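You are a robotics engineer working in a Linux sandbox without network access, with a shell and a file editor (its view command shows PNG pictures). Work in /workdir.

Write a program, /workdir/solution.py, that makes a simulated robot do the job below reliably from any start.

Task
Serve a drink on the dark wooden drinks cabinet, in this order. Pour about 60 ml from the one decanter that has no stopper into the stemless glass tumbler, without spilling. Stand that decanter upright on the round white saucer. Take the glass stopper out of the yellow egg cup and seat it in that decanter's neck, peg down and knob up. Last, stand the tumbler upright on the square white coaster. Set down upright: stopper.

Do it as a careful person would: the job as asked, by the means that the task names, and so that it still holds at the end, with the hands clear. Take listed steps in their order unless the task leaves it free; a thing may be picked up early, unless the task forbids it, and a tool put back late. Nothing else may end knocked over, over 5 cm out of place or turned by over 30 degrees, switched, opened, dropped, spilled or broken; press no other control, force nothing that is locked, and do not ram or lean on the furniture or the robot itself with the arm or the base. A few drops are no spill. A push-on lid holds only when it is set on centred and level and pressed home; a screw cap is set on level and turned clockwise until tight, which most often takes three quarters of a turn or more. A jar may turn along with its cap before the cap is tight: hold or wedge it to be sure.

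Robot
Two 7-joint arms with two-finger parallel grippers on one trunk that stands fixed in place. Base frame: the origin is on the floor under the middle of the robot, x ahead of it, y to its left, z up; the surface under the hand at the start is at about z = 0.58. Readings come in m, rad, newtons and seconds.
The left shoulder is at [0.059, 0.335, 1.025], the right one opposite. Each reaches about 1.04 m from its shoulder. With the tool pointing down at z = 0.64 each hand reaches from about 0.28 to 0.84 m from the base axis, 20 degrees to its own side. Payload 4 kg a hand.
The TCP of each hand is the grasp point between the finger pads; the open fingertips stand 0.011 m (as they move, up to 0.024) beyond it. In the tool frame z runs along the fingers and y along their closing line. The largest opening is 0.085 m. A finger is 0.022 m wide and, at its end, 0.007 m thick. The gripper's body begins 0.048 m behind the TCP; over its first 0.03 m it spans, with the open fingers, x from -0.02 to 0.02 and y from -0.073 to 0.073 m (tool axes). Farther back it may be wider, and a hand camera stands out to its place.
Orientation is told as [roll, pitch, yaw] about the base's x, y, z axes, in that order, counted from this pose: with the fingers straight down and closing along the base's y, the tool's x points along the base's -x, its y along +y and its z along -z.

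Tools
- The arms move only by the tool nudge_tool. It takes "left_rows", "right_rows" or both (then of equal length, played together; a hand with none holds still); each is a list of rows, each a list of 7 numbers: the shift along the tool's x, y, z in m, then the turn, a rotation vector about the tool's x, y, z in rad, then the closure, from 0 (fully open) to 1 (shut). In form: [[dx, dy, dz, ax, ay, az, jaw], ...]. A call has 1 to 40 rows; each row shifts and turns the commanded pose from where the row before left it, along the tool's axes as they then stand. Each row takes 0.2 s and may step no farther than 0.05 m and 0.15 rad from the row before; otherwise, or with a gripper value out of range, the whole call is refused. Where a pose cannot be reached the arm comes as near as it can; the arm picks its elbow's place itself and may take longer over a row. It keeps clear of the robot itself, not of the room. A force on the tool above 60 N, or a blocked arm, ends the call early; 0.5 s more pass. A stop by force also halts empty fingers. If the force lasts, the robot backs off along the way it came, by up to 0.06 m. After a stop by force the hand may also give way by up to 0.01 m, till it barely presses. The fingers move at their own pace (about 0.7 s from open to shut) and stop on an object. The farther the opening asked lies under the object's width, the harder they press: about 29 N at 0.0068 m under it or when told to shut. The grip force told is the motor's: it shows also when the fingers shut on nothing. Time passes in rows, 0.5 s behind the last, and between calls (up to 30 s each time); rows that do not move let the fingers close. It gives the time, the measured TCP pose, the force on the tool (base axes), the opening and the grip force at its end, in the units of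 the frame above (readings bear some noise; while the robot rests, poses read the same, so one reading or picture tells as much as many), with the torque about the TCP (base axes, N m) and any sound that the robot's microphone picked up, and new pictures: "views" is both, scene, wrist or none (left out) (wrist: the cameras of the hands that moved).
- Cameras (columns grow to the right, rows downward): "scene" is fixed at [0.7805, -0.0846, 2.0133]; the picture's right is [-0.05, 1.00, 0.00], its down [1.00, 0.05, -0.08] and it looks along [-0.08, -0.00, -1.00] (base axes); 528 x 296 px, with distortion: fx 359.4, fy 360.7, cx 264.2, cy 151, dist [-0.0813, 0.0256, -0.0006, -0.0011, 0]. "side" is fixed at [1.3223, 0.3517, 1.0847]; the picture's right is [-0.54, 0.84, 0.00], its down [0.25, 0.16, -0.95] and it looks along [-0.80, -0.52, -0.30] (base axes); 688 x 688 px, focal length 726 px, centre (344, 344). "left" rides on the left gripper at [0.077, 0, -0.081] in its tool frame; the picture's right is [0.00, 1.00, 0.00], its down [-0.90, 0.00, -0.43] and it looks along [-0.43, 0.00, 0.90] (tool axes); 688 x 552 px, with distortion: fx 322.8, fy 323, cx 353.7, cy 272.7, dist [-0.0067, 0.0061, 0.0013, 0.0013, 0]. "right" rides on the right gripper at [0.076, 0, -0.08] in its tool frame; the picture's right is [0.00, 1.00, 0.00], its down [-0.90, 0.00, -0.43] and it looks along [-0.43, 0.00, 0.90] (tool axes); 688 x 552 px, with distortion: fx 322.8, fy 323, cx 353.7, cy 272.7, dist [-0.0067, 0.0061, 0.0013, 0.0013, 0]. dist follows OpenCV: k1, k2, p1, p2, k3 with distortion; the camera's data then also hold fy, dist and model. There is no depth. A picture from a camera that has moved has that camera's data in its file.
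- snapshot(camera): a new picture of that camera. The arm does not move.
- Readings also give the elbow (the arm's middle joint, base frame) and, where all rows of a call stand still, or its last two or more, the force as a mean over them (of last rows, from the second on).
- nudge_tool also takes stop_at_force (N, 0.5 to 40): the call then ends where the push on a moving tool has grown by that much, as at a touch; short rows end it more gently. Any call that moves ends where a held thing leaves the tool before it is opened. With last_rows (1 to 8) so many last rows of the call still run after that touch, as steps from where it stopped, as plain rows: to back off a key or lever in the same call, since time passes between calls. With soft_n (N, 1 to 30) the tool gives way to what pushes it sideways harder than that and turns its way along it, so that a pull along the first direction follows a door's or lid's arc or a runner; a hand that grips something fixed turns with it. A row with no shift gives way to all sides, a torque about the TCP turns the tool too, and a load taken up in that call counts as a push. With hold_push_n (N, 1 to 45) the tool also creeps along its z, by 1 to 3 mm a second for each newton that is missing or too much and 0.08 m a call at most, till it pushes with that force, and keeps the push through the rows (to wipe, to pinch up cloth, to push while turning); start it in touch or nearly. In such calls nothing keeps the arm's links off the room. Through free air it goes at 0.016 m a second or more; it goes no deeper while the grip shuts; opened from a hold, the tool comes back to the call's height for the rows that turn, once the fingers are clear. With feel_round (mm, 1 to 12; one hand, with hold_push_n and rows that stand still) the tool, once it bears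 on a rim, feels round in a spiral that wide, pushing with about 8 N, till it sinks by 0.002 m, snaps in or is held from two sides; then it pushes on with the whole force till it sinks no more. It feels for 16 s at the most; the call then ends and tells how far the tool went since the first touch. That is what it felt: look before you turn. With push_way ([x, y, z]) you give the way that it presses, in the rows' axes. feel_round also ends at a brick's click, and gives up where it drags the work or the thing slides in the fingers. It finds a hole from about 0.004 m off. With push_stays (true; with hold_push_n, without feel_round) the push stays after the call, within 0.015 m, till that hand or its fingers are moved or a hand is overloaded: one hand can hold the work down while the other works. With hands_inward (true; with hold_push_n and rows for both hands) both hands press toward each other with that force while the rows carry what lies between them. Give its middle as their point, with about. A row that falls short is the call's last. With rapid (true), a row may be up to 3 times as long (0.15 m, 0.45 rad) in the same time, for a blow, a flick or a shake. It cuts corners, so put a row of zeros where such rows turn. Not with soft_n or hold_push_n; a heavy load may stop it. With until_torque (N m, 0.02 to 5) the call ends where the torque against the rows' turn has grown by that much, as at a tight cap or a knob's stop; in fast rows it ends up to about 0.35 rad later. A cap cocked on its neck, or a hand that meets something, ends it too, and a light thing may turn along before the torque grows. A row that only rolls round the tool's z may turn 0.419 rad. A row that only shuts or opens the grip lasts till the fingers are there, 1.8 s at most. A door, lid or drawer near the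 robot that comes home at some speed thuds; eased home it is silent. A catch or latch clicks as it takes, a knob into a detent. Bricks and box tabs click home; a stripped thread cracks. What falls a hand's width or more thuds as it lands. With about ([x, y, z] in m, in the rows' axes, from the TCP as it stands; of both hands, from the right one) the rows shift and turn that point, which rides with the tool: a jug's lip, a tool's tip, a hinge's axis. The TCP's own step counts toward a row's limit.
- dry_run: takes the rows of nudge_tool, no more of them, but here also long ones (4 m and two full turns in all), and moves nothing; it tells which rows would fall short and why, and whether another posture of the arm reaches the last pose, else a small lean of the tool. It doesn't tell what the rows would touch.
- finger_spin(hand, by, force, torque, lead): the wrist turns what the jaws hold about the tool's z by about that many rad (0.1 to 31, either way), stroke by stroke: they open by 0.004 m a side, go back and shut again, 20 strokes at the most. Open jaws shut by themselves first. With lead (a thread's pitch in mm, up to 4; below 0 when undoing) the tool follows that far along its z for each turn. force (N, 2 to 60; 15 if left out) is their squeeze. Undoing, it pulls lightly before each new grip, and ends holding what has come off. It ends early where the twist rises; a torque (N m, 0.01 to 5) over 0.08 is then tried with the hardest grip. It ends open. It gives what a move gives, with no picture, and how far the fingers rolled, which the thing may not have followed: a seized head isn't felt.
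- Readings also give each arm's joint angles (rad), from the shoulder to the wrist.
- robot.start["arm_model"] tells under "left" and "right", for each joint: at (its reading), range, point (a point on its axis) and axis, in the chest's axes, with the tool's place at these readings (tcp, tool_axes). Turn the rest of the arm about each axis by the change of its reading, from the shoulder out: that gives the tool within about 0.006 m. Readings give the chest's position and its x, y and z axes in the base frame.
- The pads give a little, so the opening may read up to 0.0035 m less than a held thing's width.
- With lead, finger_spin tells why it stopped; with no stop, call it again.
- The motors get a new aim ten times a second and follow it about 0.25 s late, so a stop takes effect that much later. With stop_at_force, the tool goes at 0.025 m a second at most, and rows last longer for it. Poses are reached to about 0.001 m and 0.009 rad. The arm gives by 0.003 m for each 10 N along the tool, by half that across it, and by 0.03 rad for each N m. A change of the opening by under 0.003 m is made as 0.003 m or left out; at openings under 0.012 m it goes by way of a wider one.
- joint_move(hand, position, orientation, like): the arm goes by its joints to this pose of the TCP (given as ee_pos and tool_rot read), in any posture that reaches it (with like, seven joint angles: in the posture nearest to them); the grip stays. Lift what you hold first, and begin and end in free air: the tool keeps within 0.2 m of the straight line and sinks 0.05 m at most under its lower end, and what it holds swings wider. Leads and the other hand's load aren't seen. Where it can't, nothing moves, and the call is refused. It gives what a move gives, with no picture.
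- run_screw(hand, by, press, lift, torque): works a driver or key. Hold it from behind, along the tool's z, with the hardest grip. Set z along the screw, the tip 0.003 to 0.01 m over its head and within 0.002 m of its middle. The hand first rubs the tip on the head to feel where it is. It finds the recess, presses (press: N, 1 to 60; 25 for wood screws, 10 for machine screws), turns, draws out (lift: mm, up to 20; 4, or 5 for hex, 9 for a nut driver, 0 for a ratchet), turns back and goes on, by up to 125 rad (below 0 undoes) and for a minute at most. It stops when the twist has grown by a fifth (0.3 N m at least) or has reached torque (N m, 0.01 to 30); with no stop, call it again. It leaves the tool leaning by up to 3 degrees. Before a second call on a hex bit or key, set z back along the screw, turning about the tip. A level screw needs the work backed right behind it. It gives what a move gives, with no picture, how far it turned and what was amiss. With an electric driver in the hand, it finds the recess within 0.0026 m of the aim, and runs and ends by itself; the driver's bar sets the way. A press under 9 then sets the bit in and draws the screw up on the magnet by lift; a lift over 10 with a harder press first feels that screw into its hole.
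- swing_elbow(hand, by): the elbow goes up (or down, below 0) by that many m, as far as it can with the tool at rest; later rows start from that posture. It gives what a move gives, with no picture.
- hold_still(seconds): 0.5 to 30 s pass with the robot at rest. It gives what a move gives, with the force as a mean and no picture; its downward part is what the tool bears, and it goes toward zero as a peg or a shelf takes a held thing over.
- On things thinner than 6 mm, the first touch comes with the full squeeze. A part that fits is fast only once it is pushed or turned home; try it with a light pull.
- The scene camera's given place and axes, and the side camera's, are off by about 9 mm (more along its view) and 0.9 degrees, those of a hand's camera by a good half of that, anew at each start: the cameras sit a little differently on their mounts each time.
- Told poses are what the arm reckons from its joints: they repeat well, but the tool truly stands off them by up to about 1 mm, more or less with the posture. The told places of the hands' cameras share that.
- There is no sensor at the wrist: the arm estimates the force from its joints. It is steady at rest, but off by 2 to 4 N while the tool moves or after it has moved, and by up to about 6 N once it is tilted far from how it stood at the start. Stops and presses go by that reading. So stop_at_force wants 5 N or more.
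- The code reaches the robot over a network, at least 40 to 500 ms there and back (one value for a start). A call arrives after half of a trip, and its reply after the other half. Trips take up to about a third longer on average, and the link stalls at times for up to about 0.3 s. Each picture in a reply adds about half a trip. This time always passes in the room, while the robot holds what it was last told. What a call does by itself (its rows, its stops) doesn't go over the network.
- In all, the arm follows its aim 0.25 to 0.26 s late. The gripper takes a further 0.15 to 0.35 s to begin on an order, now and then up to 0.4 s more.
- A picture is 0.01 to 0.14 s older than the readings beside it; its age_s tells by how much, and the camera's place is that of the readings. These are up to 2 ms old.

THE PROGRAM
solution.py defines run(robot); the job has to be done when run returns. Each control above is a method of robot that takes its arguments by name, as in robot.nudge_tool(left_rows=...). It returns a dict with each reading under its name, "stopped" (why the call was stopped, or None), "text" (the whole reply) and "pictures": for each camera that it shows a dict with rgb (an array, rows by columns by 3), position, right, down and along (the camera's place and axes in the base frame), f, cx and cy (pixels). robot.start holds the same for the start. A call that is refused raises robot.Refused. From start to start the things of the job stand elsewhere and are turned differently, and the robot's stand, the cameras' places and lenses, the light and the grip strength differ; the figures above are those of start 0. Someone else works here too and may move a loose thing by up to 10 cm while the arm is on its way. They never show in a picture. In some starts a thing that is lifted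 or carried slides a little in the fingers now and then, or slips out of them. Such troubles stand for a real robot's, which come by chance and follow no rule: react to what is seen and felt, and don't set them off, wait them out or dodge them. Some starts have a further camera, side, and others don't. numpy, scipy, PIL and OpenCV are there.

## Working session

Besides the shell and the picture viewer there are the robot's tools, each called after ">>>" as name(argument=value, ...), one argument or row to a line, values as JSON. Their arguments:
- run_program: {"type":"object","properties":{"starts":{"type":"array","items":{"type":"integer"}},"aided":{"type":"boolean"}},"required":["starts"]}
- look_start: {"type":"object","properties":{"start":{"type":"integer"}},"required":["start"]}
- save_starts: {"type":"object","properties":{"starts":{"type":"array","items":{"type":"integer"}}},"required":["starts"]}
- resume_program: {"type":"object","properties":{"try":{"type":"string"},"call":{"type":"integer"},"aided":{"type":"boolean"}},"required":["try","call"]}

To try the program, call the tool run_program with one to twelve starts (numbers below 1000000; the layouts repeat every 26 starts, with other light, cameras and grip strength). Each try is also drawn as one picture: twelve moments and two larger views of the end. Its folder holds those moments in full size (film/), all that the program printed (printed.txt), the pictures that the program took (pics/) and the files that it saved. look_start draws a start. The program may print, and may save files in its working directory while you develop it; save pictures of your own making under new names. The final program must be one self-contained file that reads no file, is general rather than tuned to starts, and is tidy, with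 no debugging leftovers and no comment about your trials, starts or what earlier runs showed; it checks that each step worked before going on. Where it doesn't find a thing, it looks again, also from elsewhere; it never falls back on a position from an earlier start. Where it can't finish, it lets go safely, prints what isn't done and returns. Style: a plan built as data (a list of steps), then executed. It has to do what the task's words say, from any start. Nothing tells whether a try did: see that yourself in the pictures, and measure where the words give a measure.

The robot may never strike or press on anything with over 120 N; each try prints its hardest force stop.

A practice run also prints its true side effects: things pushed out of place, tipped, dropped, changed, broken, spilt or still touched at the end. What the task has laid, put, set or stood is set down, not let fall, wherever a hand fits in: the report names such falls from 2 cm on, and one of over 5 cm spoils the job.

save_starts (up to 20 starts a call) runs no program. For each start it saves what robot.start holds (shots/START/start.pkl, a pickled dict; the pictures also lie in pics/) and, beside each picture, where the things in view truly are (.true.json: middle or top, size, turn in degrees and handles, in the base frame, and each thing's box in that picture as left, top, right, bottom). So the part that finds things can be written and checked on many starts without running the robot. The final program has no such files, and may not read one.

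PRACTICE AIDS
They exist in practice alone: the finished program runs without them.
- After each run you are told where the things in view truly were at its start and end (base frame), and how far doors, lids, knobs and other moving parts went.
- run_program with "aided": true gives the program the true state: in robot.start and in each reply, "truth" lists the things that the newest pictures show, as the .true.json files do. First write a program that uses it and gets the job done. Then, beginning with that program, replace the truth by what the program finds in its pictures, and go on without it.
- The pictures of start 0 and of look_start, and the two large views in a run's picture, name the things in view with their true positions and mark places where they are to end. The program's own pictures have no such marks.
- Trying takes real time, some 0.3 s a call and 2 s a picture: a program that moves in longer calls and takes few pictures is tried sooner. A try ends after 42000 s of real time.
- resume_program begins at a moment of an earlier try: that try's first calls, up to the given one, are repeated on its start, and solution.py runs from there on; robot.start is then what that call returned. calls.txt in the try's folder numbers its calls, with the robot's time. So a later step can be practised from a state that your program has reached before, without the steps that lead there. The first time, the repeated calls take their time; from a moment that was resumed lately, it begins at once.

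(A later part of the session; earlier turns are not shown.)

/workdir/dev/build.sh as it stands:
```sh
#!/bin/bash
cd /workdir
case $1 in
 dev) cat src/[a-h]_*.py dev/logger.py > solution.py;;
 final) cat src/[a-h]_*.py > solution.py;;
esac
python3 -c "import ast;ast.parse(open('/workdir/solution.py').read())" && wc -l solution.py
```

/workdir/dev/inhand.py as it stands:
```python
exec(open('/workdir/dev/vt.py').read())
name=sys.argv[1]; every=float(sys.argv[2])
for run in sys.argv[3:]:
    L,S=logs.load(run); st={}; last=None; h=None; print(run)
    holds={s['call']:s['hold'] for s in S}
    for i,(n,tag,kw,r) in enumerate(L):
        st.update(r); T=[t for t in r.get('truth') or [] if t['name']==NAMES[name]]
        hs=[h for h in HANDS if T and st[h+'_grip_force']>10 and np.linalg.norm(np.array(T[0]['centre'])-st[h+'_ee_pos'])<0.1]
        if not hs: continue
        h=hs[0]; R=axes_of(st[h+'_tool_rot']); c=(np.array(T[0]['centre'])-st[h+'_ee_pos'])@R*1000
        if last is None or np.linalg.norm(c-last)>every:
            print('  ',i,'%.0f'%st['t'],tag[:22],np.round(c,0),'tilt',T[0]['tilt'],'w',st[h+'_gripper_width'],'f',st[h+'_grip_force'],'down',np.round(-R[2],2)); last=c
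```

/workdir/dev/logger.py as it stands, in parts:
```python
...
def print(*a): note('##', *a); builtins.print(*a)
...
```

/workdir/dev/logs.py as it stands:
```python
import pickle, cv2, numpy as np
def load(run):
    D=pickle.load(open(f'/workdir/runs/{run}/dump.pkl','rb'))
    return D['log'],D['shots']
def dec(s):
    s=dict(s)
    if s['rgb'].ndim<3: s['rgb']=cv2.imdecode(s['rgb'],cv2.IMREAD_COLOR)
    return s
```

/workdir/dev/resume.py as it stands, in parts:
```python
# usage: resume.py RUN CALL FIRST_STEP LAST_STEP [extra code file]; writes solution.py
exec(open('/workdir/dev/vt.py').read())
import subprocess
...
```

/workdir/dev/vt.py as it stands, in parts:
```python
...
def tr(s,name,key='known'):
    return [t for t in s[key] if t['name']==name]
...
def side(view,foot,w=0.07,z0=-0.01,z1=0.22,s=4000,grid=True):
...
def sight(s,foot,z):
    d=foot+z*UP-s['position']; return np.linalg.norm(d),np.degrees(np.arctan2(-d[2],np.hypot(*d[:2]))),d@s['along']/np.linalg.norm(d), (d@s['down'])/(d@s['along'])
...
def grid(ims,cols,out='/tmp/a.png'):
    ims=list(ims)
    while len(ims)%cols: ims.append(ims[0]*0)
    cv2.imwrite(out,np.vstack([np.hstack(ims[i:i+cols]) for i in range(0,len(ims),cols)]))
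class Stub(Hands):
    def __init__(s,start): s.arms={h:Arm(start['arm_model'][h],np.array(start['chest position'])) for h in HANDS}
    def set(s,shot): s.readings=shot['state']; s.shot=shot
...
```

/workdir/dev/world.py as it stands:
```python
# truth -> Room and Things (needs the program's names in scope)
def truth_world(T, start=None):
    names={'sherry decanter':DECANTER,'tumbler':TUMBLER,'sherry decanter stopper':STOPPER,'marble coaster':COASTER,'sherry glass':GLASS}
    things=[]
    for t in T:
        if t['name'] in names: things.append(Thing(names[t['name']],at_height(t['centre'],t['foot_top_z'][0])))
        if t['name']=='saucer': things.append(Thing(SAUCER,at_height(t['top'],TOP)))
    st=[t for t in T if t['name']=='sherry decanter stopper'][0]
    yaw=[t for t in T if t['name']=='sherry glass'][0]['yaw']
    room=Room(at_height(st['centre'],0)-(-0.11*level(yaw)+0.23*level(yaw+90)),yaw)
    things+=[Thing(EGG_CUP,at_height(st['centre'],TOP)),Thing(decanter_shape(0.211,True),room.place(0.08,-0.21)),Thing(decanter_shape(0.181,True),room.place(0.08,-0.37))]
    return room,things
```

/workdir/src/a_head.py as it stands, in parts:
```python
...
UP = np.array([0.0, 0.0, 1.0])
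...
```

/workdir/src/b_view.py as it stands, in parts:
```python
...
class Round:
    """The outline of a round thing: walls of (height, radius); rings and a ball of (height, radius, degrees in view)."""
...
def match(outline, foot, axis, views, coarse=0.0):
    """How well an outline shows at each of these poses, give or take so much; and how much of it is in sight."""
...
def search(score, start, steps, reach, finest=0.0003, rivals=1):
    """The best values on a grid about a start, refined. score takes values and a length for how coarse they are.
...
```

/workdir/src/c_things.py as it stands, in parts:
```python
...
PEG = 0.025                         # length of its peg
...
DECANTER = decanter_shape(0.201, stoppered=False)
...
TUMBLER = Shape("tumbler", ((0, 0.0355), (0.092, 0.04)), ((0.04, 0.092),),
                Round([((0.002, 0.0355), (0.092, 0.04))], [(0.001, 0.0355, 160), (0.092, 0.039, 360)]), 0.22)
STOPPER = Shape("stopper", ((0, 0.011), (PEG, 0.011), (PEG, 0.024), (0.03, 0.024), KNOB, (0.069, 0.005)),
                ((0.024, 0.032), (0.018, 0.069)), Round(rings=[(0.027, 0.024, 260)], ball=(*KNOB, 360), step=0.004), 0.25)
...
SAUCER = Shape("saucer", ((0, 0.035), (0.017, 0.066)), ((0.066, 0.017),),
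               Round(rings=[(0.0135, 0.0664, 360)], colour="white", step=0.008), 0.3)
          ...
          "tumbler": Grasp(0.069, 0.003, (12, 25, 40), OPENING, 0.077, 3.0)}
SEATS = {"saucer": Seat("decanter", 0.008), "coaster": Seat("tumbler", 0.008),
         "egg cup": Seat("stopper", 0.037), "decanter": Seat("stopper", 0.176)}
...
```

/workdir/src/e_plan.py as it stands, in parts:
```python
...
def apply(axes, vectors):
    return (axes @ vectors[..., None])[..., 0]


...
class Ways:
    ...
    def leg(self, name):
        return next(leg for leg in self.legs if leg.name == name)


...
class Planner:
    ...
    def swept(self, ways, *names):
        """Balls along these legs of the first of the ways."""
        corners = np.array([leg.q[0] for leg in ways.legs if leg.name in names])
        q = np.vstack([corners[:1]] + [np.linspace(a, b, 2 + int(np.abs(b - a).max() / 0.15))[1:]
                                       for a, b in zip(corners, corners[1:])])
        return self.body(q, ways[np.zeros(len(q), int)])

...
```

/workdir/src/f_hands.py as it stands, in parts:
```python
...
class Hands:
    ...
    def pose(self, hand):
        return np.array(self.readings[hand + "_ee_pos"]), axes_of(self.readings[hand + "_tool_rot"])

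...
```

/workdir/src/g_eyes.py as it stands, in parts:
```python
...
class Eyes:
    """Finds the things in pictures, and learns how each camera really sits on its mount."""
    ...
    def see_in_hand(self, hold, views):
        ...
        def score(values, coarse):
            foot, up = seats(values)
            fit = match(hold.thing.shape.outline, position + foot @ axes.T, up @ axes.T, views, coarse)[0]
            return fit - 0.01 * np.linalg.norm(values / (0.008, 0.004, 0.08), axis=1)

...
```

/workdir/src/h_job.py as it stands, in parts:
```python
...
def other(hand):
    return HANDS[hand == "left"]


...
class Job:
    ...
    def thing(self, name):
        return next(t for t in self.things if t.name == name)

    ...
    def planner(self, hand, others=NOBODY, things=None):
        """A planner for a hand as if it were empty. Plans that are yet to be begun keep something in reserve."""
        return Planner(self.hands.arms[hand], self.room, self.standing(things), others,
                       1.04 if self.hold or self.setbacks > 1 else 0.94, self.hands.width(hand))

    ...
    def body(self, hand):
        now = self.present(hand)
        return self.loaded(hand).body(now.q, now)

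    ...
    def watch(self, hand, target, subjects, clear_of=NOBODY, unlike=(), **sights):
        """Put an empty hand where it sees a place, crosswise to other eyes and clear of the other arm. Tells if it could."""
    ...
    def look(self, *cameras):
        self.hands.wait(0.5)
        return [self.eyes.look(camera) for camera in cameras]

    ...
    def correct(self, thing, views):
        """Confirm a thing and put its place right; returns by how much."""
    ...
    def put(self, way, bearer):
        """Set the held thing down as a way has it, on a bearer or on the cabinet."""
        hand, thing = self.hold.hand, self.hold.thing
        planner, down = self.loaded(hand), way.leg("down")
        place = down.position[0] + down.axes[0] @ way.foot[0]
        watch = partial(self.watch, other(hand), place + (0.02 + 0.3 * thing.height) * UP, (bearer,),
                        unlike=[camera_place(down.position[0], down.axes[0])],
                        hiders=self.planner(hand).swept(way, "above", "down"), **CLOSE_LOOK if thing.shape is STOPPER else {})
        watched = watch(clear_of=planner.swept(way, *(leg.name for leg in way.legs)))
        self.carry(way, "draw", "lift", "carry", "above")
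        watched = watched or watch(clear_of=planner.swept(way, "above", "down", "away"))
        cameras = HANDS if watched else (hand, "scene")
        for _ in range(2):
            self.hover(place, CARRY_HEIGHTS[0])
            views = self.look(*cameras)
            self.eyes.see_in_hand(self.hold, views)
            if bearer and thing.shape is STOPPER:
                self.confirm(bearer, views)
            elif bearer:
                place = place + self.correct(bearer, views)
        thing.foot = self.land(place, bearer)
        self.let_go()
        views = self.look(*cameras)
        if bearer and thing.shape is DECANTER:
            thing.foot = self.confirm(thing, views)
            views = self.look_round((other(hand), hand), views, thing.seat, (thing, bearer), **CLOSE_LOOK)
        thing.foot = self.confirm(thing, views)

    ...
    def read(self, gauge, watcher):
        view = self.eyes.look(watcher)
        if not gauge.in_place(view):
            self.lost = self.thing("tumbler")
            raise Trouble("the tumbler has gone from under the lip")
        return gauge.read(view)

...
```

View /tmp/a.png

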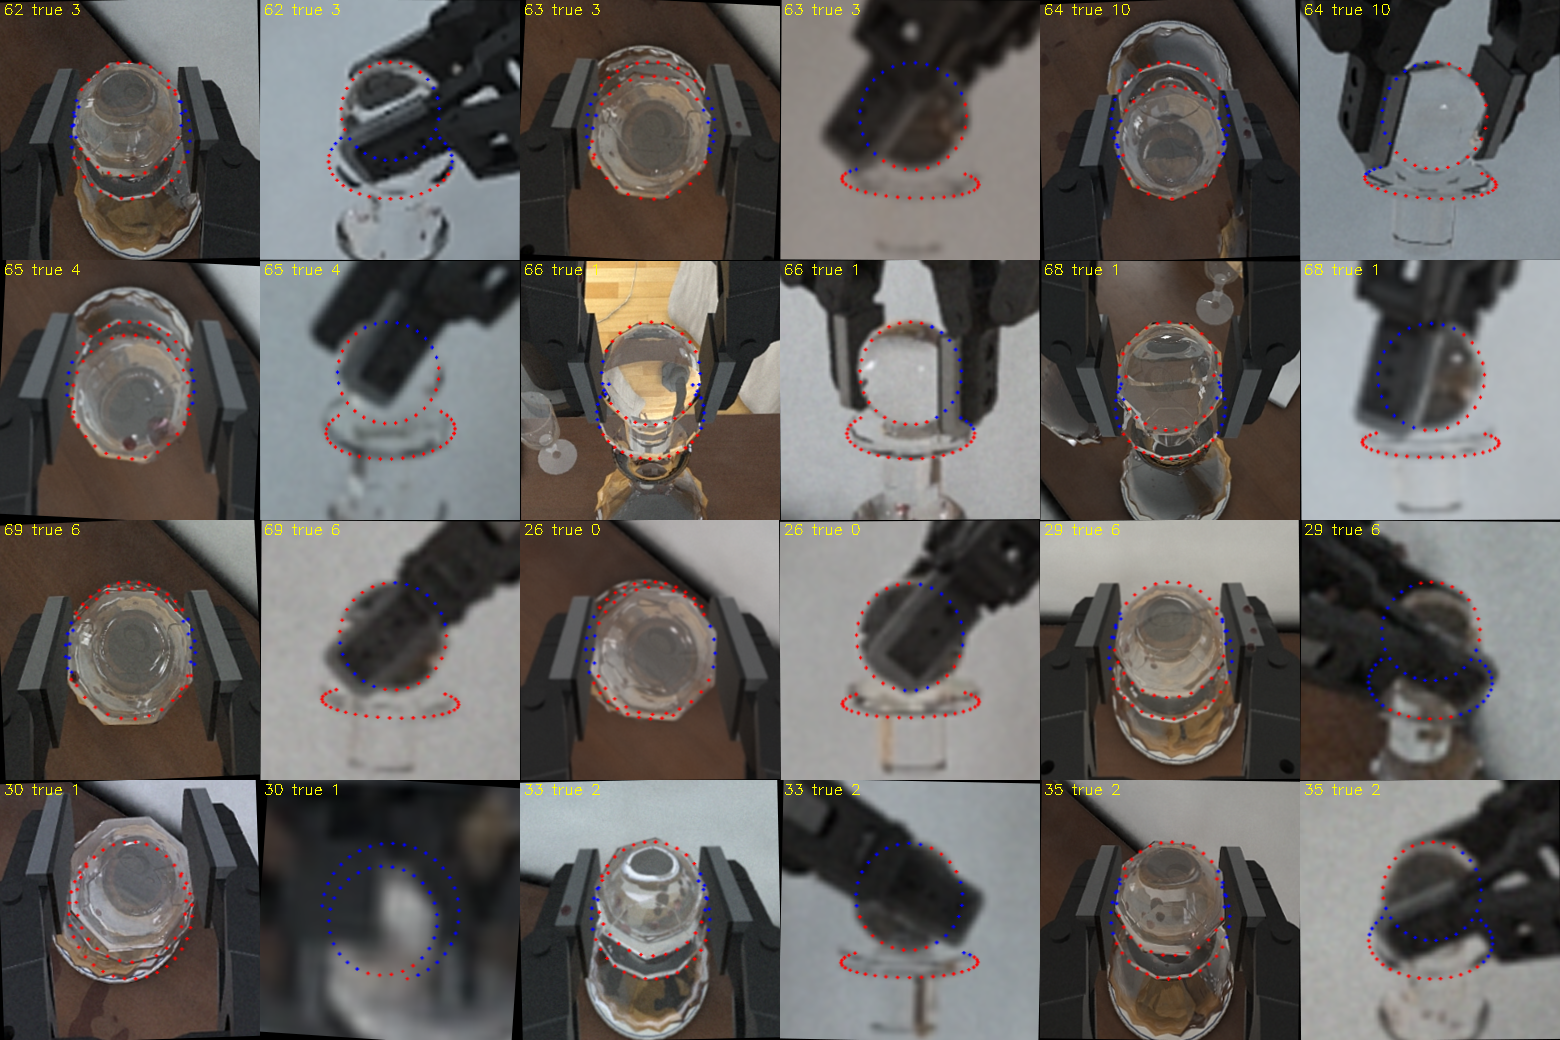

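```bash
cd /workdir && python3 dev/inhand.py stopper 2 018_start65 014_start30 014_start48 018_start63 014_start29 | cut -c1-130; python3 dev/inhand.py tumbler 2.5 018_start65 014_start30 014_start48 018_start63 014_start29 | cut -c1-130;  python3 dev/inhand.py decanter 2.5 018_start65 014_start30 014_start48 018_start63 | cut -c1-130; grep -v "^[0-9]* read" runs/014_start30/notes.txt | grep -A8 "take.*stopper" | cut -c1-150
```

```text
018_start65
   228 415 grip/take/move/stand [-10.  -1.  19.] tilt 0 w 0.0396 f 25.3 down [-0.64  0.    0.76]
   232 430 glide/carry/put/move/s [-18.   0.  27.] tilt 4 w 0.0396 f 25.6 down [-0.64  0.    0.76]
   233 434 glide/carry/put/move/s [-23.  -0.  27.] tilt 8 w 0.0389 f 23.9 down [-0.64 -0.    0.77]
014_start30
   177 313 grip/take/move/stand [-14.   0.  14.] tilt 0 w 0.0395 f 31.3 down [-0.87  0.    0.5 ]
   179 318 glide/carry/put/move/s [-17.   0.  13.] tilt 2 w 0.0395 f 31.4 down [-0.86 -0.    0.5 ]
   181 327 glide/carry/put/move/s [-21.  -0.  11.] tilt 7 w 0.0395 f 31.4 down [-0.87  0.01  0.5 ]
014_start48
   220 411 grip/take/move/stand [-10.   1.  19.] tilt 0 w 0.0396 f 26.6 down [-0.64  0.    0.77]
   228 435 glide/carry/put/move/s [-13.   1.  19.] tilt 2 w 0.0396 f 26.8 down [-0.64  0.01  0.77]
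   229 438 glide/hover/put/move/s [-15.   1.  18.] tilt 5 w 0.0396 f 27.0 down [-0.64 -0.    0.77]
018_start63
   170 339 grip/take/move/stand [-10.   0.  18.] tilt 0 w 0.0396 f 40.4 down [-0.64 -0.01  0.77]
   176 363 glide/hover/put/move/s [-15.   0.  16.] tilt 6 w 0.0396 f 40.5 down [-0.64  0.    0.77]
014_start29
   198 472 grip/take/move/stand [-14.  -0.  15.] tilt 0 w 0.0396 f 30.7 down [-0.87  0.    0.5 ]
   201 483 glide/carry/put/move/s [-16.  -0.  14.] tilt 2 w 0.0396 f 31.0 down [-0.87  0.    0.5 ]
018_start65
   269 495 grip/take/move/stand [-18.  -1.  18.] tilt 0 w 0.0788 f 25.6 down [-0.77 -0.    0.64]
014_start30
   211 375 grip/take/move/stand [-21.  -0.  11.] tilt 0 w 0.0773 f 31.5 down [-0.91  0.01  0.42]
014_start48
   50 135 grip/take/move/make_ro [-19.   1.  17.] tilt 0 w 0.0788 f 26.7 down [-0.77  0.    0.64]
   268 508 grip/take/move/stand [-20.   1.  13.] tilt 0 w 0.078 f 27.0 down [-0.9   0.    0.43]
018_start63
   210 420 grip/take/move/stand [-21.   0.  13.] tilt 0 w 0.0776 f 40.8 down [-0.91  0.01  0.42]
014_start29
   240 569 grip/take/move/stand [-22.  -0.  11.] tilt 0 w 0.0785 f 30.2 down [-0.91  0.    0.42]
018_start65
   51 146 grip/take/ready_to_pou [-72.  -1.  -1.] tilt 0 w 0.0333 f 25.9 down [-1.  0. -0.]
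   59 166 glide/carry/pour/_run_ [-76.  -1.  -2.] tilt 0 w 0.0333 f 25.4 down [-1. -0. -0.]
   64 182 tip/pour/_run_code/_ru [-74.  -2.   3.] tilt 53 w 0.0337 f 26.0 down [-0.57 -0.82 -0.  ]
   67 187 tip/pour/_run_code/_ru [-74.  -9.   2.] tilt 71 w 0.0355 f 25.6 down [-0.21 -0.98 -0.  ]
   88 207 tip/meter/pour/_run_co [-73. -11.   1.] tilt 78 w 0.0363 f 25.8 down [-0.06 -1.    0.  ]
   147 264 tip/pour/_run_code/_ru [-72. -12.  -8.] tilt 45 w 0.0366 f 25.3 down [-0.57 -0.82  0.  ]
   148 270 tip/pour/_run_code/_ru [-77.  -1.  -9.] tilt 1 w 0.0326 f 25.6 down [-1. -0. -0.]
   187 344 grip/take/move/stand [-72.  -2.   1.] tilt 5 w 0.0337 f 25.9 down [-0.99  0.01  0.12]
014_start30
   46 111 grip/take/ready_to_pou [-72.  -0.   8.] tilt 0 w 0.0329 f 32.0 down [-0.99 -0.    0.13]
   53 133 glide/carry/pour/_run_ [-75.   0.   8.] tilt 3 w 0.0329 f 31.6 down [-0.99 -0.    0.13]
   61 149 tip/pour/_run_code/_ru [-75.  -5.   6.] tilt 74 w 0.0343 f 31.3 down [-0.2  -0.98  0.03]
   82 167 tip/meter/pour/_run_co [-74.  -8.   7.] tilt 82 w 0.0347 f 32.1 down [-0.05 -1.    0.01]
   137 220 tip/pour/_run_code/_ru [-74.  -9.   5.] tilt 49 w 0.0357 f 31.7 down [-0.56 -0.82  0.07]
   138 225 tip/pour/_run_code/_ru [-76.  -0.   8.] tilt 3 w 0.0329 f 32.1 down [-0.99  0.01  0.13]
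014_start48
   87 199 grip/take/ready_to_pou [-71.  -0.   8.] tilt 0 w 0.0332 f 26.7 down [-0.99  0.    0.12]
   100 236 tip/pour/_run_code/_ru [-74.  -8.   6.] tilt 49 w 0.0348 f 27.7 down [-0.57 -0.82  0.07]
   103 242 tip/pour/_run_code/_ru [-74.  -9.   4.] tilt 71 w 0.0356 f 26.7 down [-0.21 -0.98  0.02]
   132 268 tip/meter/pour/_run_co [-73. -12.   4.] tilt 82 w 0.0364 f 26.7 down [ 0. -1. -0.]
   172 313 tip/pour/_run_code/_ru [-77.  -1.   5.] tilt 2 w 0.0328 f 26.8 down [-0.99  0.    0.12]
018_start63
   49 141 grip/take/ready_to_pou [-71.   1.   9.] tilt 0 w 0.0337 f 40.8 down [-0.99  0.    0.13]
   60 176 tip/pour/_run_code/_ru [-71.  -0.  11.] tilt 2 w 0.0331 f 41.4 down [-0.99 -0.    0.13]
   63 183 tip/pour/_run_code/_ru [-76.   1.   8.] tilt 55 w 0.0328 f 41.2 down [-0.57  0.82  0.07]
   130 273 glide/carry/put/move/s [-76.   0.  13.] tilt 1 w 0.0328 f 41.1 down [-0.99 -0.    0.13]
177 take left stopper dip 30 draw 0 cost 0.7 w 0.0395 f 31.3 stopper 0.00 tilt 0.1 true 0 err (0.1 0.4 -0.5) w 0.0395
177 watch NOWATCH
181 watch NOWATCH
185 see_in_hand stopper 0.35 tilt 8.6 true 7 err (1.0 0.6 -2.2) w 0.0395
185 confirm decanter ls fit 0.32 shift (3.4 5.1) err (4.7 -0.7) tilt 3
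189 see_in_hand stopper 0.23 tilt 4.2 true 1 err (-3.9 -2.6 -17.4) w 0.0395
189 confirm decanter ls fit 0.37 shift (0.0 0.0) err (1.3 -5.7) tilt 3
191 lower -0.3
TRUEMOVE 192 grip/let_go/put/move/stand sherry decanter stopper [0.784 0.369 0.816] [0.783 0.368 0.798] tilt 3 tcp [0.02 0.57]
```

```bash
cd /workdir && cat > /tmp/is2.py <<'EOF'
exec(open('/workdir/dev/vt.py').read())
C=pickle.load(open('/tmp/is.pkl','rb')); ims=[]
for k,(run,am,ch,ss) in enumerate(C):
    H=Stub({'arm_model':am,'chest position':ch}); E=Eyes(H)
    for s in ss:
        t=tr(s,'sherry decanter stopper')[0]
        if s['camera'] in (s['hold'][0],'scene') or t['tilt']>1: continue
        E.mounts.update(s['mounts']); H.set(s); v=E.look(s['camera']); foot=np.array(t['centre'])-0.0345*UP
        im=side(v,foot,w=0.035,z0=-0.012,z1=0.078,s=5500); g=im.astype(np.float32); lo,hi=np.percentile(g,(25,99)); im=((g-lo)/(hi-lo)*200+55).clip(0,255).astype(np.uint8)
        cv2.putText(im,'%s %.2f %.0f'%(run[-2:],*sight(s,foot,0.03)[:2]),(40,14),0,0.5,(0,255,255)); ims.append(im)
print(t); grid(ims[:8],4)
EOF
python3 /tmp/is2.py
```

```text
{'name': 'sherry decanter stopper', 'centre': [0.714, -0.268, 0.834], 'size': [0.048, 0.048, 0.069], 'yaw': -67.0, 'tilt': 3, 'foot_top_z': [0.798, 0.87]}
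```

View /tmp/a.png

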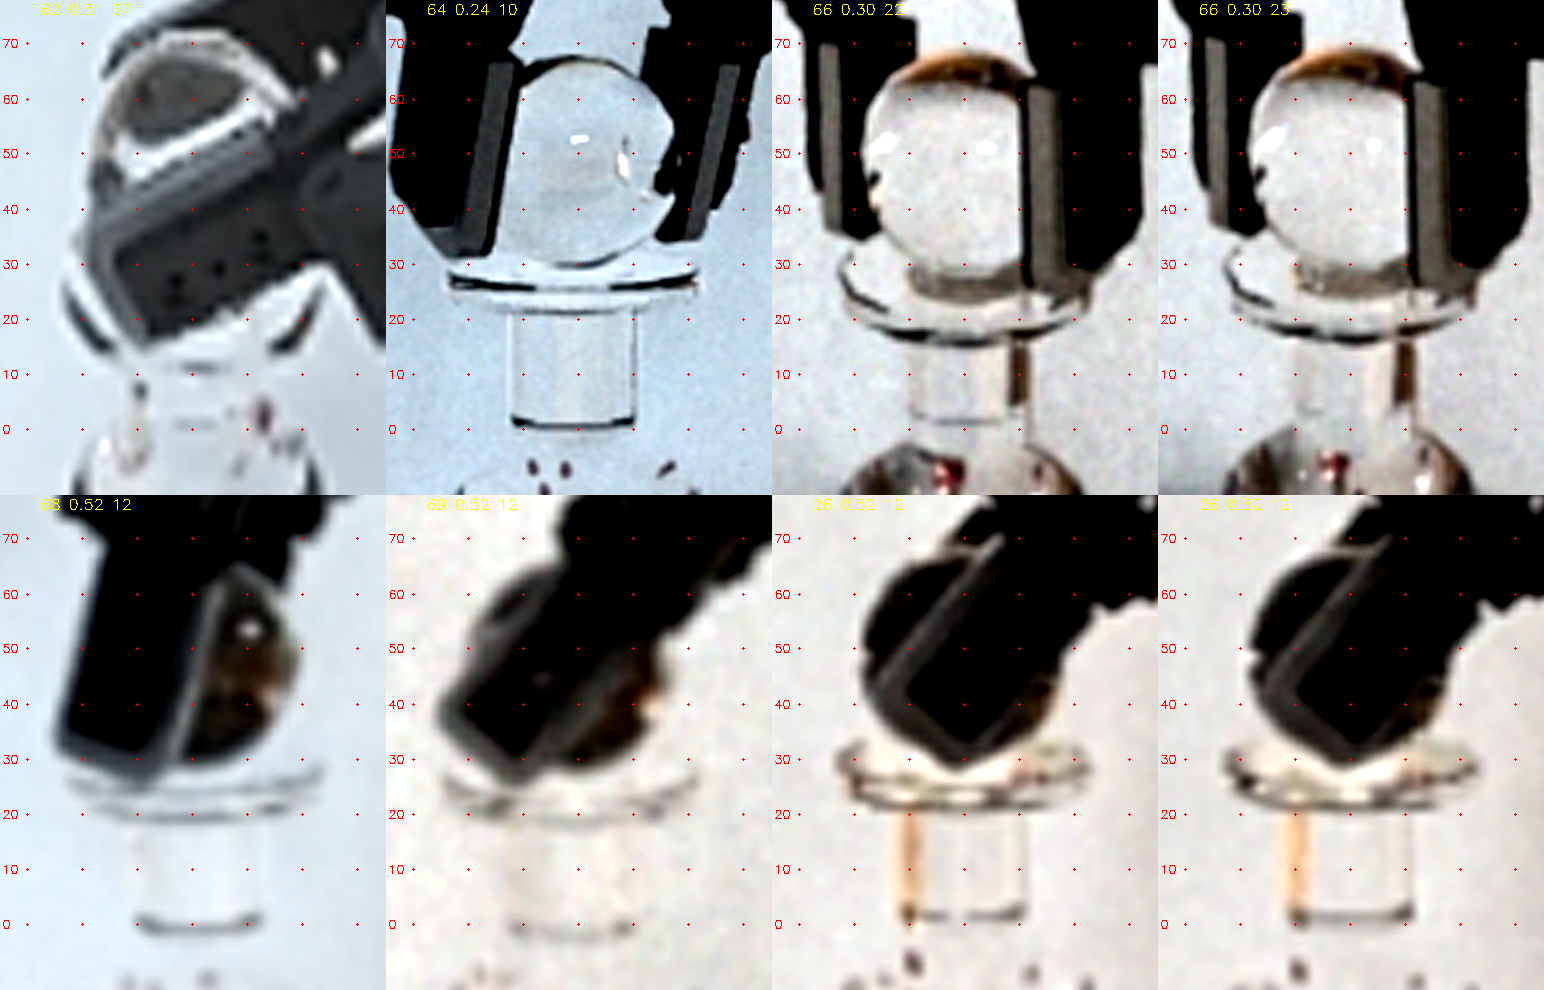

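```bash
cd /workdir && cat > /tmp/is3.py <<'EOF'
exec(open('/workdir/dev/vt.py').read())
np.set_printoptions(suppress=True,linewidth=200)
from types import SimpleNamespace as NS
C=pickle.load(open('/tmp/is.pkl','rb')); D=[]
for k,(run,am,ch,ss) in enumerate(C):
    H=Stub({'arm_model':am,'chest position':ch}); E=Eyes(H); V=[]
    for s in ss:
        E.mounts.update(s['mounts']); H.set(s); V.append(E.look(s['camera']))
    D.append((run,H,E,V,s,C[k-k%2][3][0]['hold']))
def see(H,hand,foot0,up0,o,views,w,sc):
    position,axes=H.pose(hand); closing=np.array([0.0,1.0,0.0])
    def seats(values):
        swing=Rotation.from_rotvec(values[:,2:]*closing)
        return swing.apply(foot0+values[:,:2]@[up0,np.cross(closing,up0)]),swing.apply(up0)
    def score(values,coarse):
        foot,up=seats(values)
        return match(o,position+foot@axes.T,up@axes.T,views,coarse)[0]-w*np.linalg.norm(values/sc,axis=1)
    fit,best=search(score,np.zeros(3),(0.003,0.003,0.025),(6,6,9),rivals=3)
    return (fit,*(a[0] for a in seats(best[None])))
PW=[((0.001,0.0112),(0.02,0.0112))]
O={'old':STOPPER.outline,
 'peg':Round(PW,[(0.027,0.024,260),(0.002,0.011,180)],ball=(0.0495,0.019,360),step=0.003),
 'peg2':Round(PW,[(0.025,0.0232,200),(0.029,0.0235,300),(0.002,0.011,180)],ball=(0.0495,0.019,360),step=0.003),
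 'peg3':Round(PW*2,[(0.027,0.0235,260)]+[(0.002,0.011,180)]*2,ball=(0.0495,0.0192,360),step=0.003)}
for k,o in O.items():
  for w,sc in ((0.01,(0.008,0.004,0.08)),(0.02,(0.012,0.004,0.08))):
    r=[]
    for run,H,E,V,s,hold in D:
        h,_,foot,up=hold; p,R=H.pose(h); t=tr(s,'sherry decanter stopper')[0]
        f,foot,up=see(H,h,foot,up,o,V,w,sc); u=R@up; e=(p+R@foot+0.0345*u-t['centre'])*1000
        r.append((f,np.hypot(*e[:2]),e[2],np.degrees(np.arccos(u[2]))-t['tilt']))
    r=np.array(r); print(k,w,'fit %.2f'%r[:,0].mean(),'rms xy %.1f z %.1f (mean %.1f) tilt %.1f'%(*np.sqrt((r[:,1:3]**2).mean(0)),r[:,2].mean(),np.sqrt((r[:,3]**2).mean())),'tilt errs',np.round(r[:,3]).astype(int))
EOF
python3 /tmp/is3.py
```

```text
old 0.01 fit 0.35 rms xy 1.2 z 2.8 (mean -1.1) tilt 4.0 tilt errs [ 3 -1 -3  0 10 -3 -3 -1 -1 -1  2  0  6 -2  0  1  7 -4  2 12  2 -1  2 -1 -3  0]
old 0.02 fit 0.35 rms xy 1.1 z 3.1 (mean -1.7) tilt 2.6 tilt errs [ 3 -1 -3  0  4 -4 -4 -1 -1 -1 -1  1  0 -1  0  1  1  1  2  9  3 -1  2 -1 -4 -1]
peg 0.01 fit 0.29 rms xy 1.5 z 3.8 (mean -2.3) tilt 2.0 tilt errs [ 2 -1 -3 -3  0 -5  2  0 -1 -1  1 -1  1  0  0  1  0  1  3  3  4 -1  3  1 -3 -1]
peg 0.02 fit 0.28 rms xy 2.2 z 5.4 (mean -0.8) tilt 3.2 tilt errs [ 2 -1 -3 -3  0  0 -7  0 -1 -1  1  6  1  0  0  1 -1  1  3 11  1 -1  0  1 -3 -1]
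peg2 0.01 fit 0.28 rms xy 1.3 z 2.7 (mean -1.4) tilt 1.6 tilt errs [ 2 -1  1 -1  0  0 -3  0 -1  0  2 -1  1  2  0  0 -1  2  2  3  1 -1  1 -1 -4  1]
peg2 0.02 fit 0.27 rms xy 1.7 z 3.5 (mean -1.8) tilt 2.3 tilt errs [ 2 -1 -5 -1  0 -3 -7  3 -1  0  2  0  1  0  0  0 -1  2 -2  3  2 -1  0  1 -4  1]
peg3 0.01 fit 0.27 rms xy 2.8 z 6.5 (mean -0.1) tilt 3.4 tilt errs [ 2  3 -2 -3  1  0 -8 -2 -1  0  1 -1  0  3  1  1 -1  1  0  8  5 -1 10  1 -3 -1]
peg3 0.02 fit 0.26 rms xy 2.6 z 6.8 (mean 0.1) tilt 2.5 tilt errs [ 2  0 -3 -3  0  0 -8 -2 -1 -1  1 -1  0  0  1  1 -1  2 -1  8  1  0  1  0 -3 -1]
```

```bash
cd /workdir && python3 - <<'EOF'
def sub(p,old,new):
    s=open(p).read(); assert s.count(old)==1,(p,old,s.count(old)); open(p,'w').write(s.replace(old,new))
p='src/c_things.py'
sub(p,'''SEATS = {''','''# In the hand a stopper shows its peg, and a decanter its base against what is under it.
OUTLINES_IN_HAND = {
    "decanter": Round([((0.011, 0.0515), (0.087, 0.0515), (0.1, 0.0475), (0.12, 0.0375), (0.151, 0.016), (0.187, 0.016),
                        (0.2, 0.0215))], [(0.006, 0.047, 150), (0.2, 0.021, 360)]),
    "stopper": Round([((0.001, 0.0112), (0.02, 0.0112))], [(0.002, 0.011, 180), (PEG, 0.0232, 200), (0.029, 0.0235, 300)],
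                     ball=(0.0495, 0.019, 360), step=0.003),
    "tumbler": TUMBLER.outline}
SEATS = {''')
sub('src/g_eyes.py','match(hold.thing.shape.outline, position','match(OUTLINES_IN_HAND[hold.thing.name], position')
p='src/h_job.py'
sub(p,'''        watched = watch(clear_of=planner.swept(way, *(leg.name for leg in way.legs)))
''','''        centred, earlier = bearer is not None and bearer.shape is SAUCER, []
        if centred and self.watch(other(hand), place, (bearer, thing), unlike=[place + down.axes[0][:, 1]], hiders=self.body(hand)):
            earlier = self.look(other(hand))
        watched = watch(clear_of=planner.swept(way, *(leg.name for leg in way.legs)))
''')
sub(p,'place = place + self.correct(bearer, views)','place = place + self.correct(bearer, earlier + views)')
sub(p,'''        if bearer and thing.shape is DECANTER:
            thing.foot = self.confirm''','''        if centred:
            thing.foot = self.confirm''')
EOF
cat dev/fakeall.sh; sed -n 1,200p dev/fake.py | cut -c1-200
```

```text
export MALLOC_TRIM_THRESHOLD_=1000000000 MALLOC_MMAP_THRESHOLD_=1000000000 OMP_NUM_THREADS=1 OPENBLAS_NUM_THREADS=1; cd /workdir
(timeout 570 python3 dev/fake.py 0 1 2 3 4 5 6 7 8 9 10 11 12 > /tmp/f1 2>&1 &  timeout 570 python3 dev/fake.py 13 14 15 16 17 18 19 20 21 22 23 24 25 > /tmp/f2 2>&1; wait); cat /tmp/f1 /tmp/f2 | cut -c1-420
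# kinematic stand-in robot with perfect eyes, for the job logic. args: layouts; env MOVE=seed moves one thing on the way
import sys, os, glob, time, builtins, numpy as np
sys.path.insert(0,'/workdir/dev'); import truth
for _f in sorted(glob.glob('/workdir/src/[a-h]_*.py')): exec(compile(open(_f).read(),_f,'exec'))
exec(open('/workdir/dev/world.py').read())
class Fake:
    class Refused(Exception): pass
    def __init__(s,i,seed):
        s.start,T=truth.load(i); s.room,s.things=truth_world(T); s.rng=np.random.default_rng([i,seed])
        s.arms={h:Arm(s.start['arm_model'][h],np.array(s.start['chest position'])) for h in HANDS}
        s.q={h:np.array(s.start[h+'_joint angles']) for h in HANDS}; s.w=dict.fromkeys(HANDS,0.085); s.held=None; s.n=0
        s.victim=s.get(s.rng.choice(['decanter','tumbler','saucer','coaster'])) if seed else None
    def get(s,name): return next(t for t in s.things if t.name==name)
    def reply(s,stopped=None):
        r=dict(stopped=stopped,t=s.n); s.n+=1
        for h in HANDS:
            p,R=s.arms[h].pose(s.q[h]); r.update({h+'_ee_pos':p,h+'_tool_rot':angles_of(R),h+'_joint angles':s.q[h],h+'_gripper_width':s.w[h],h+'_ft_force':0,h+'_grip_force':0})
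            v=s.victim
            if v and apart(p,v.foot)<0.11 and p[2]<TOP+0.3 and not (s.held and s.held[1] is v):
                for _ in range(200):
                    f=v.foot+s.rng.uniform(0.04,0.1)*level(s.rng.uniform(0,360)); r0=v.shape.bulk[0][0]
                    if s.room.inside(f)>r0+0.01 and apart(f,p)>0.1 and s.room.distance(f[None]+0.004*UP,[t for t in s.things if t is not v],cabinet=False)[0]>r0+0.015:
                        print('MOVED',v.name); v.foot=f; break
                s.victim=None
        return r
    def hold_still(s,seconds): return s.reply()
    def joint_move(s,hand,position,orientation,like): s.q[hand]=np.array(like); return s.reply()
    def nudge_tool(s,left_rows=None,right_rows=None,stop_at_force=None):
        h='left' if left_rows else 'right'; rows=left_rows or right_rows; assert len(rows)<=40
        p,R=s.arms[h].pose(s.q[h])
        for r in rows:
            assert np.linalg.norm(r[:3])<=0.05 and np.linalg.norm(r[3:6])<=0.15,r
            p=p+R@r[:3]; R=R@turn(r[3:6]); s.q[h]=s.arms[h].approach(s.q[h][None],p[None],R[None],4)[0][0]
            if s.held and s.held[0]==h:
                t=s.held[1]; t.foot=p+R@s.held[2]
                z=max([TOP]+[b.seat[2] for b in s.things if b.name in SEATS and SEATS[b.name].rider==t.name and apart(b.foot,t.foot)<0.02])
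                if stop_at_force and t.foot[2]<z+0.002: t.foot[2]=z; return s.reply('touch')
            if r[6]==1 and not s.held:
                for t in s.things:
                    if t.name in GRASPS and apart(t.foot,p)<0.015 and abs(t.foot[2]+GRASPS[t.name].height-p[2])<0.015: s.held=(h,t,(t.foot-p)@R); s.w[h]=GRASPS[t.name].width
            elif r[6]<1:
                if s.held and s.held[0]==h: s.held=None
                s.w[h]=0.085*(1-r[6])
        return s.reply()
class Sight:
    def __init__(s,eye): s.eye=eye; s.hiders=[]
    def hidden_by(s,h): return s
def match(*a): return [1.0],[1.0]
class Eyes:
    def __init__(s,hands): s.hands=hands; s.f=hands.robot; s.room=s.f.room
    def look(s,c): return Sight(camera_place(*s.hands.pose(c)) if c in HANDS else 2*UP)
    def find_cabinet(s,views): return s.room
    def find_all(s,views): print('views',len(views)); return [Thing(t.shape,t.foot.copy()) for t in s.f.things]
    def place(s,shape,views,about,reach,others=()):
        f=s.f.get(shape.name).foot
        return (1.0,f.copy()) if apart(f,about)<reach+0.005 and abs(f[2]-about[2])<0.004 else (0.0,about)
    def see_in_hand(s,*a): pass
    def under_neck(s,views,foot,reach): return foot
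def meter(self,tip,g,w,ml): tip(105,10); self.poured=60
Job.meter=meter; Gauge=lambda *a:None
def spy(name,say):
    old=getattr(Job,name)
    def f(self,*a,**k):
        r=old(self,*a,**k); t=say(self,r,*a)
        if t: print(t)
        return r
    setattr(Job,name,f)
spy('take',lambda j,r,hand,thing,way:f'{hand[0].upper()}:{thing.name[:3]} {way.cost[0]:.1f}')
spy('put',lambda j,r,way,b:f'>{b.name[:3] if b else "cab"}')
spy('watch',lambda j,r,*a:None if r else 'NOWATCH')
for i in [int(a) for a in sys.argv[1:]] or range(26):
    out=[]; print=lambda *a:out.append(' '.join(map(str,a)))
    f=Fake(i,int(os.environ.get('MOVE',0))); t=time.time(); run(f)
    print=builtins.print
    print(i,f.n,round(time.time()-t),' '.join(o if ': ' not in o or o.startswith('not') else '['+o.split(': ',1)[1][:48]+']' for o in out if not o.startswith('done')),flush=True)
```

```bash
cd /workdir && python3 - <<'EOF'
def sub(p,old,new):
    s=open(p).read(); assert s.count(old)==1,(p,old,s.count(old)); open(p,'w').write(s.replace(old,new))
sub('src/h_job.py','''unlike=[place + down.axes[0][:, 1]], hiders=self.body(hand)):''','''unlike=[place + down.axes[0][:, 1]],
                                  hiders=self.planner(hand).swept(way, "now")):''')
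EOF
bash dev/fakeall.sh | cut -c1-220; dev/build.sh dev; rm -f /tmp/*.pkl.tmp; free -m; df -h /workdir | tail -1
```

```text
0 134 9 views 9 R:dec 4.2 >sau R:sto 0.8 >dec L:tum 0.3 >coa
1 138 11 views 9 R:dec 4.9 >sau L:sto 0.5 >dec L:tum 1.4 >coa
2 124 8 views 9 NOWATCH L:dec 3.2 >sau L:sto 0.7 NOWATCH NOWATCH >dec L:tum 0.3 NOWATCH NOWATCH >coa
3 156 38 views 9 L:dec 7.9 >cab R:dec 0.4 >sau L:sto 0.6 >dec L:tum 0.3 >coa
4 126 9 views 9 NOWATCH L:dec 1.9 >sau NOWATCH L:sto 0.8 NOWATCH NOWATCH >dec L:tum 0.3 >coa
5 132 12 views 9 L:dec 4.8 >sau L:sto 0.5 >dec L:tum 0.3 >coa
6 128 19 views 9 R:dec 8.3 >sau R:sto 0.6 >dec R:tum 0.3 >coa
7 210 41 views 9 R:tum 13.9 >cab L:dec 9.5 >cab R:dec 0.7 >sau L:sto 0.6 >dec L:tum 1.0 >cab L:tum 1.0 >coa
8 132 31 views 9 R:dec 9.4 >sau R:sto 0.5 >dec L:tum 3.6 >coa
9 122 9 views 9 NOWATCH R:dec 7.1 >sau R:sto 0.5 >dec R:tum 0.3 NOWATCH NOWATCH >coa
10 125 9 views 9 R:dec 4.9 >sau R:sto 0.5 >dec L:tum 0.3 >coa
11 136 30 views 9 R:dec 7.7 >sau L:sto 0.5 >dec L:tum 1.6 >coa
12 126 9 views 9 L:dec 1.7 >sau L:sto 0.6 >dec R:tum 1.6 >coa
13 131 10 views 9 R:dec 3.4 >sau R:sto 0.5 >dec L:tum 0.3 >coa
14 154 27 views 9 L:tum 7.1 >cab L:dec 1.1 >sau L:sto 0.5 >dec R:tum 0.3 >coa
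15 132 10 views 9 R:dec 7.1 >sau R:sto 0.5 >dec L:tum 0.2 >coa
16 135 10 views 9 R:dec 4.6 >sau R:sto 0.5 >dec L:tum 0.4 >coa
17 135 11 views 9 R:dec 3.4 >sau R:sto 0.7 >dec L:tum 0.2 >coa
18 143 11 views 9 NOWATCH L:dec 4.2 [there is no free path for the right hand] [there is no free path for the right hand] [there is no free path for the right hand] >sau L:sto 0.8 >dec R:tum 0.5 >coa
19 152 29 views 9 R:tum 11.4 >cab L:dec 5.5 >sau R:sto 0.6 >dec L:tum 0.5 >coa
20 133 9 views 9 R:dec 3.5 >sau L:sto 0.6 >dec L:tum 1.0 >coa
21 128 10 views 9 L:dec 4.4 >sau L:sto 0.5 >dec L:tum 0.7 >coa
22 154 33 views 9 L:dec 10.7 >cab R:dec 0.9 >sau L:sto 0.5 >dec L:tum 0.6 >coa
23 133 24 views 9 R:dec 8.9 >sau L:sto 0.9 >dec R:tum 1.9 NOWATCH NOWATCH >coa
24 137 10 views 9 R:dec 6.0 >sau L:sto 0.6 >dec L:tum 0.3 >coa
25 130 11 views 9 NOWATCH L:dec 2.3 >sau R:sto 0.8 >dec R:tum 0.3 >coa
1908 solution.py
               total        used        free      shared  buff/cache   available
Mem:            3984         352        3287          13         567        3631
Swap:              0           0           0
/dev/vda        252G  4.1G   78G   6% /
```

```bash
cd /workdir && sed 's/^spy(.watch.*/spy("watch",lambda j,r,*a:"W%s%s"%(a[0][0],np.round(j.hands.pose(a[0])[0],2)) if j.hold else None)\nimport traceback\n_ti=Trouble.__init__\ndef ti(s,*a): _ti(s,*a); print("@"+",".join("%s%d"%(f.name,f.lineno) for f in traceback.extract_stack()[-5:-1]))\nTrouble.__init__=ti/' dev/fake.py > /tmp/fk.py && python3 /tmp/fk.py 18; grep -n "watch" src/h_job.py
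```

```text
18 143 12 views 9 L:dec 4.2 Wr[0.37 0.37 0.76] Wr[0.26 0.3  0.77] Wr[0.51 0.31 0.68] @put389,f64,watch165,travel144 [there is no free path for the right hand] Wr[0.51 0.31 0.68] @put389,f64,watch165,travel144 [there is no free path for the right hand] Wr[0.51 0.31 0.68] @put389,f64,watch165,travel144 [there is no free path for the right hand] Wr[0.35 0.3  0.76] Wr[0.66 0.06 0.91] >sau L:sto 0.8 Wr[0.62 0.11 0.96] >dec R:tum 0.5 Wl[0.28 0.4  0.76] >coa
157:    def watch(self, hand, target, subjects, clear_of=NOBODY, unlike=(), **sights):
183:                if self.watch(hand, self.room.place(u, v), self.things, dips=dips, distances=(0.48, 0.56), rolls=rolls):
191:            if self.watch(hand, target, subjects, unlike=[view.eye for view in views], **sights):
290:        watched = self.watch(other(hand), thing.foot + 0.6 * thing.height * UP, (thing, bearer),
292:        cameras = HANDS if watched else (hand,)
382:        watch = partial(self.watch, other(hand), place + (0.02 + 0.3 * thing.height) * UP, (bearer,),
386:        if centred and self.watch(other(hand), place, (bearer, thing), unlike=[place + down.axes[0][:, 1]],
389:        watched = watch(clear_of=planner.swept(way, *(leg.name for leg in way.legs)))
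391:        watched = watched or watch(clear_of=planner.swept(way, "above", "down", "away"))
392:        cameras = HANDS if watched else (hand, "scene")
463:        """The best option to pour into a tumbler, with the other hand watching, and to set the decanter down."""
514:        hand, watcher, planner = self.hold.hand, other(self.hold.hand), self.loaded(self.hold.hand)
516:        if self.watch(watcher, tumbler.foot + 0.05 * UP, (tumbler,), planner.swept(way, *legs),
518:            self.correct(tumbler, self.look(watcher))
521:        if not self.watch(watcher, clear_of=clear_of, **sights):
522:            raise Trouble("the free hand cannot watch the tumbler")
529:                views = self.look(watcher)
531:            self.meter(tip, Gauge(tumbler, views[0], self.poured), watcher, ml)
547:    def meter(self, tip, gauge, watcher, ml):
557:                self.poured = self.read(gauge, watcher)
562:            self.poured = float(np.median([self.read(gauge, watcher) for _ in range(3)]))
567:    def read(self, gauge, watcher):
568:        view = self.eyes.look(watcher)
```

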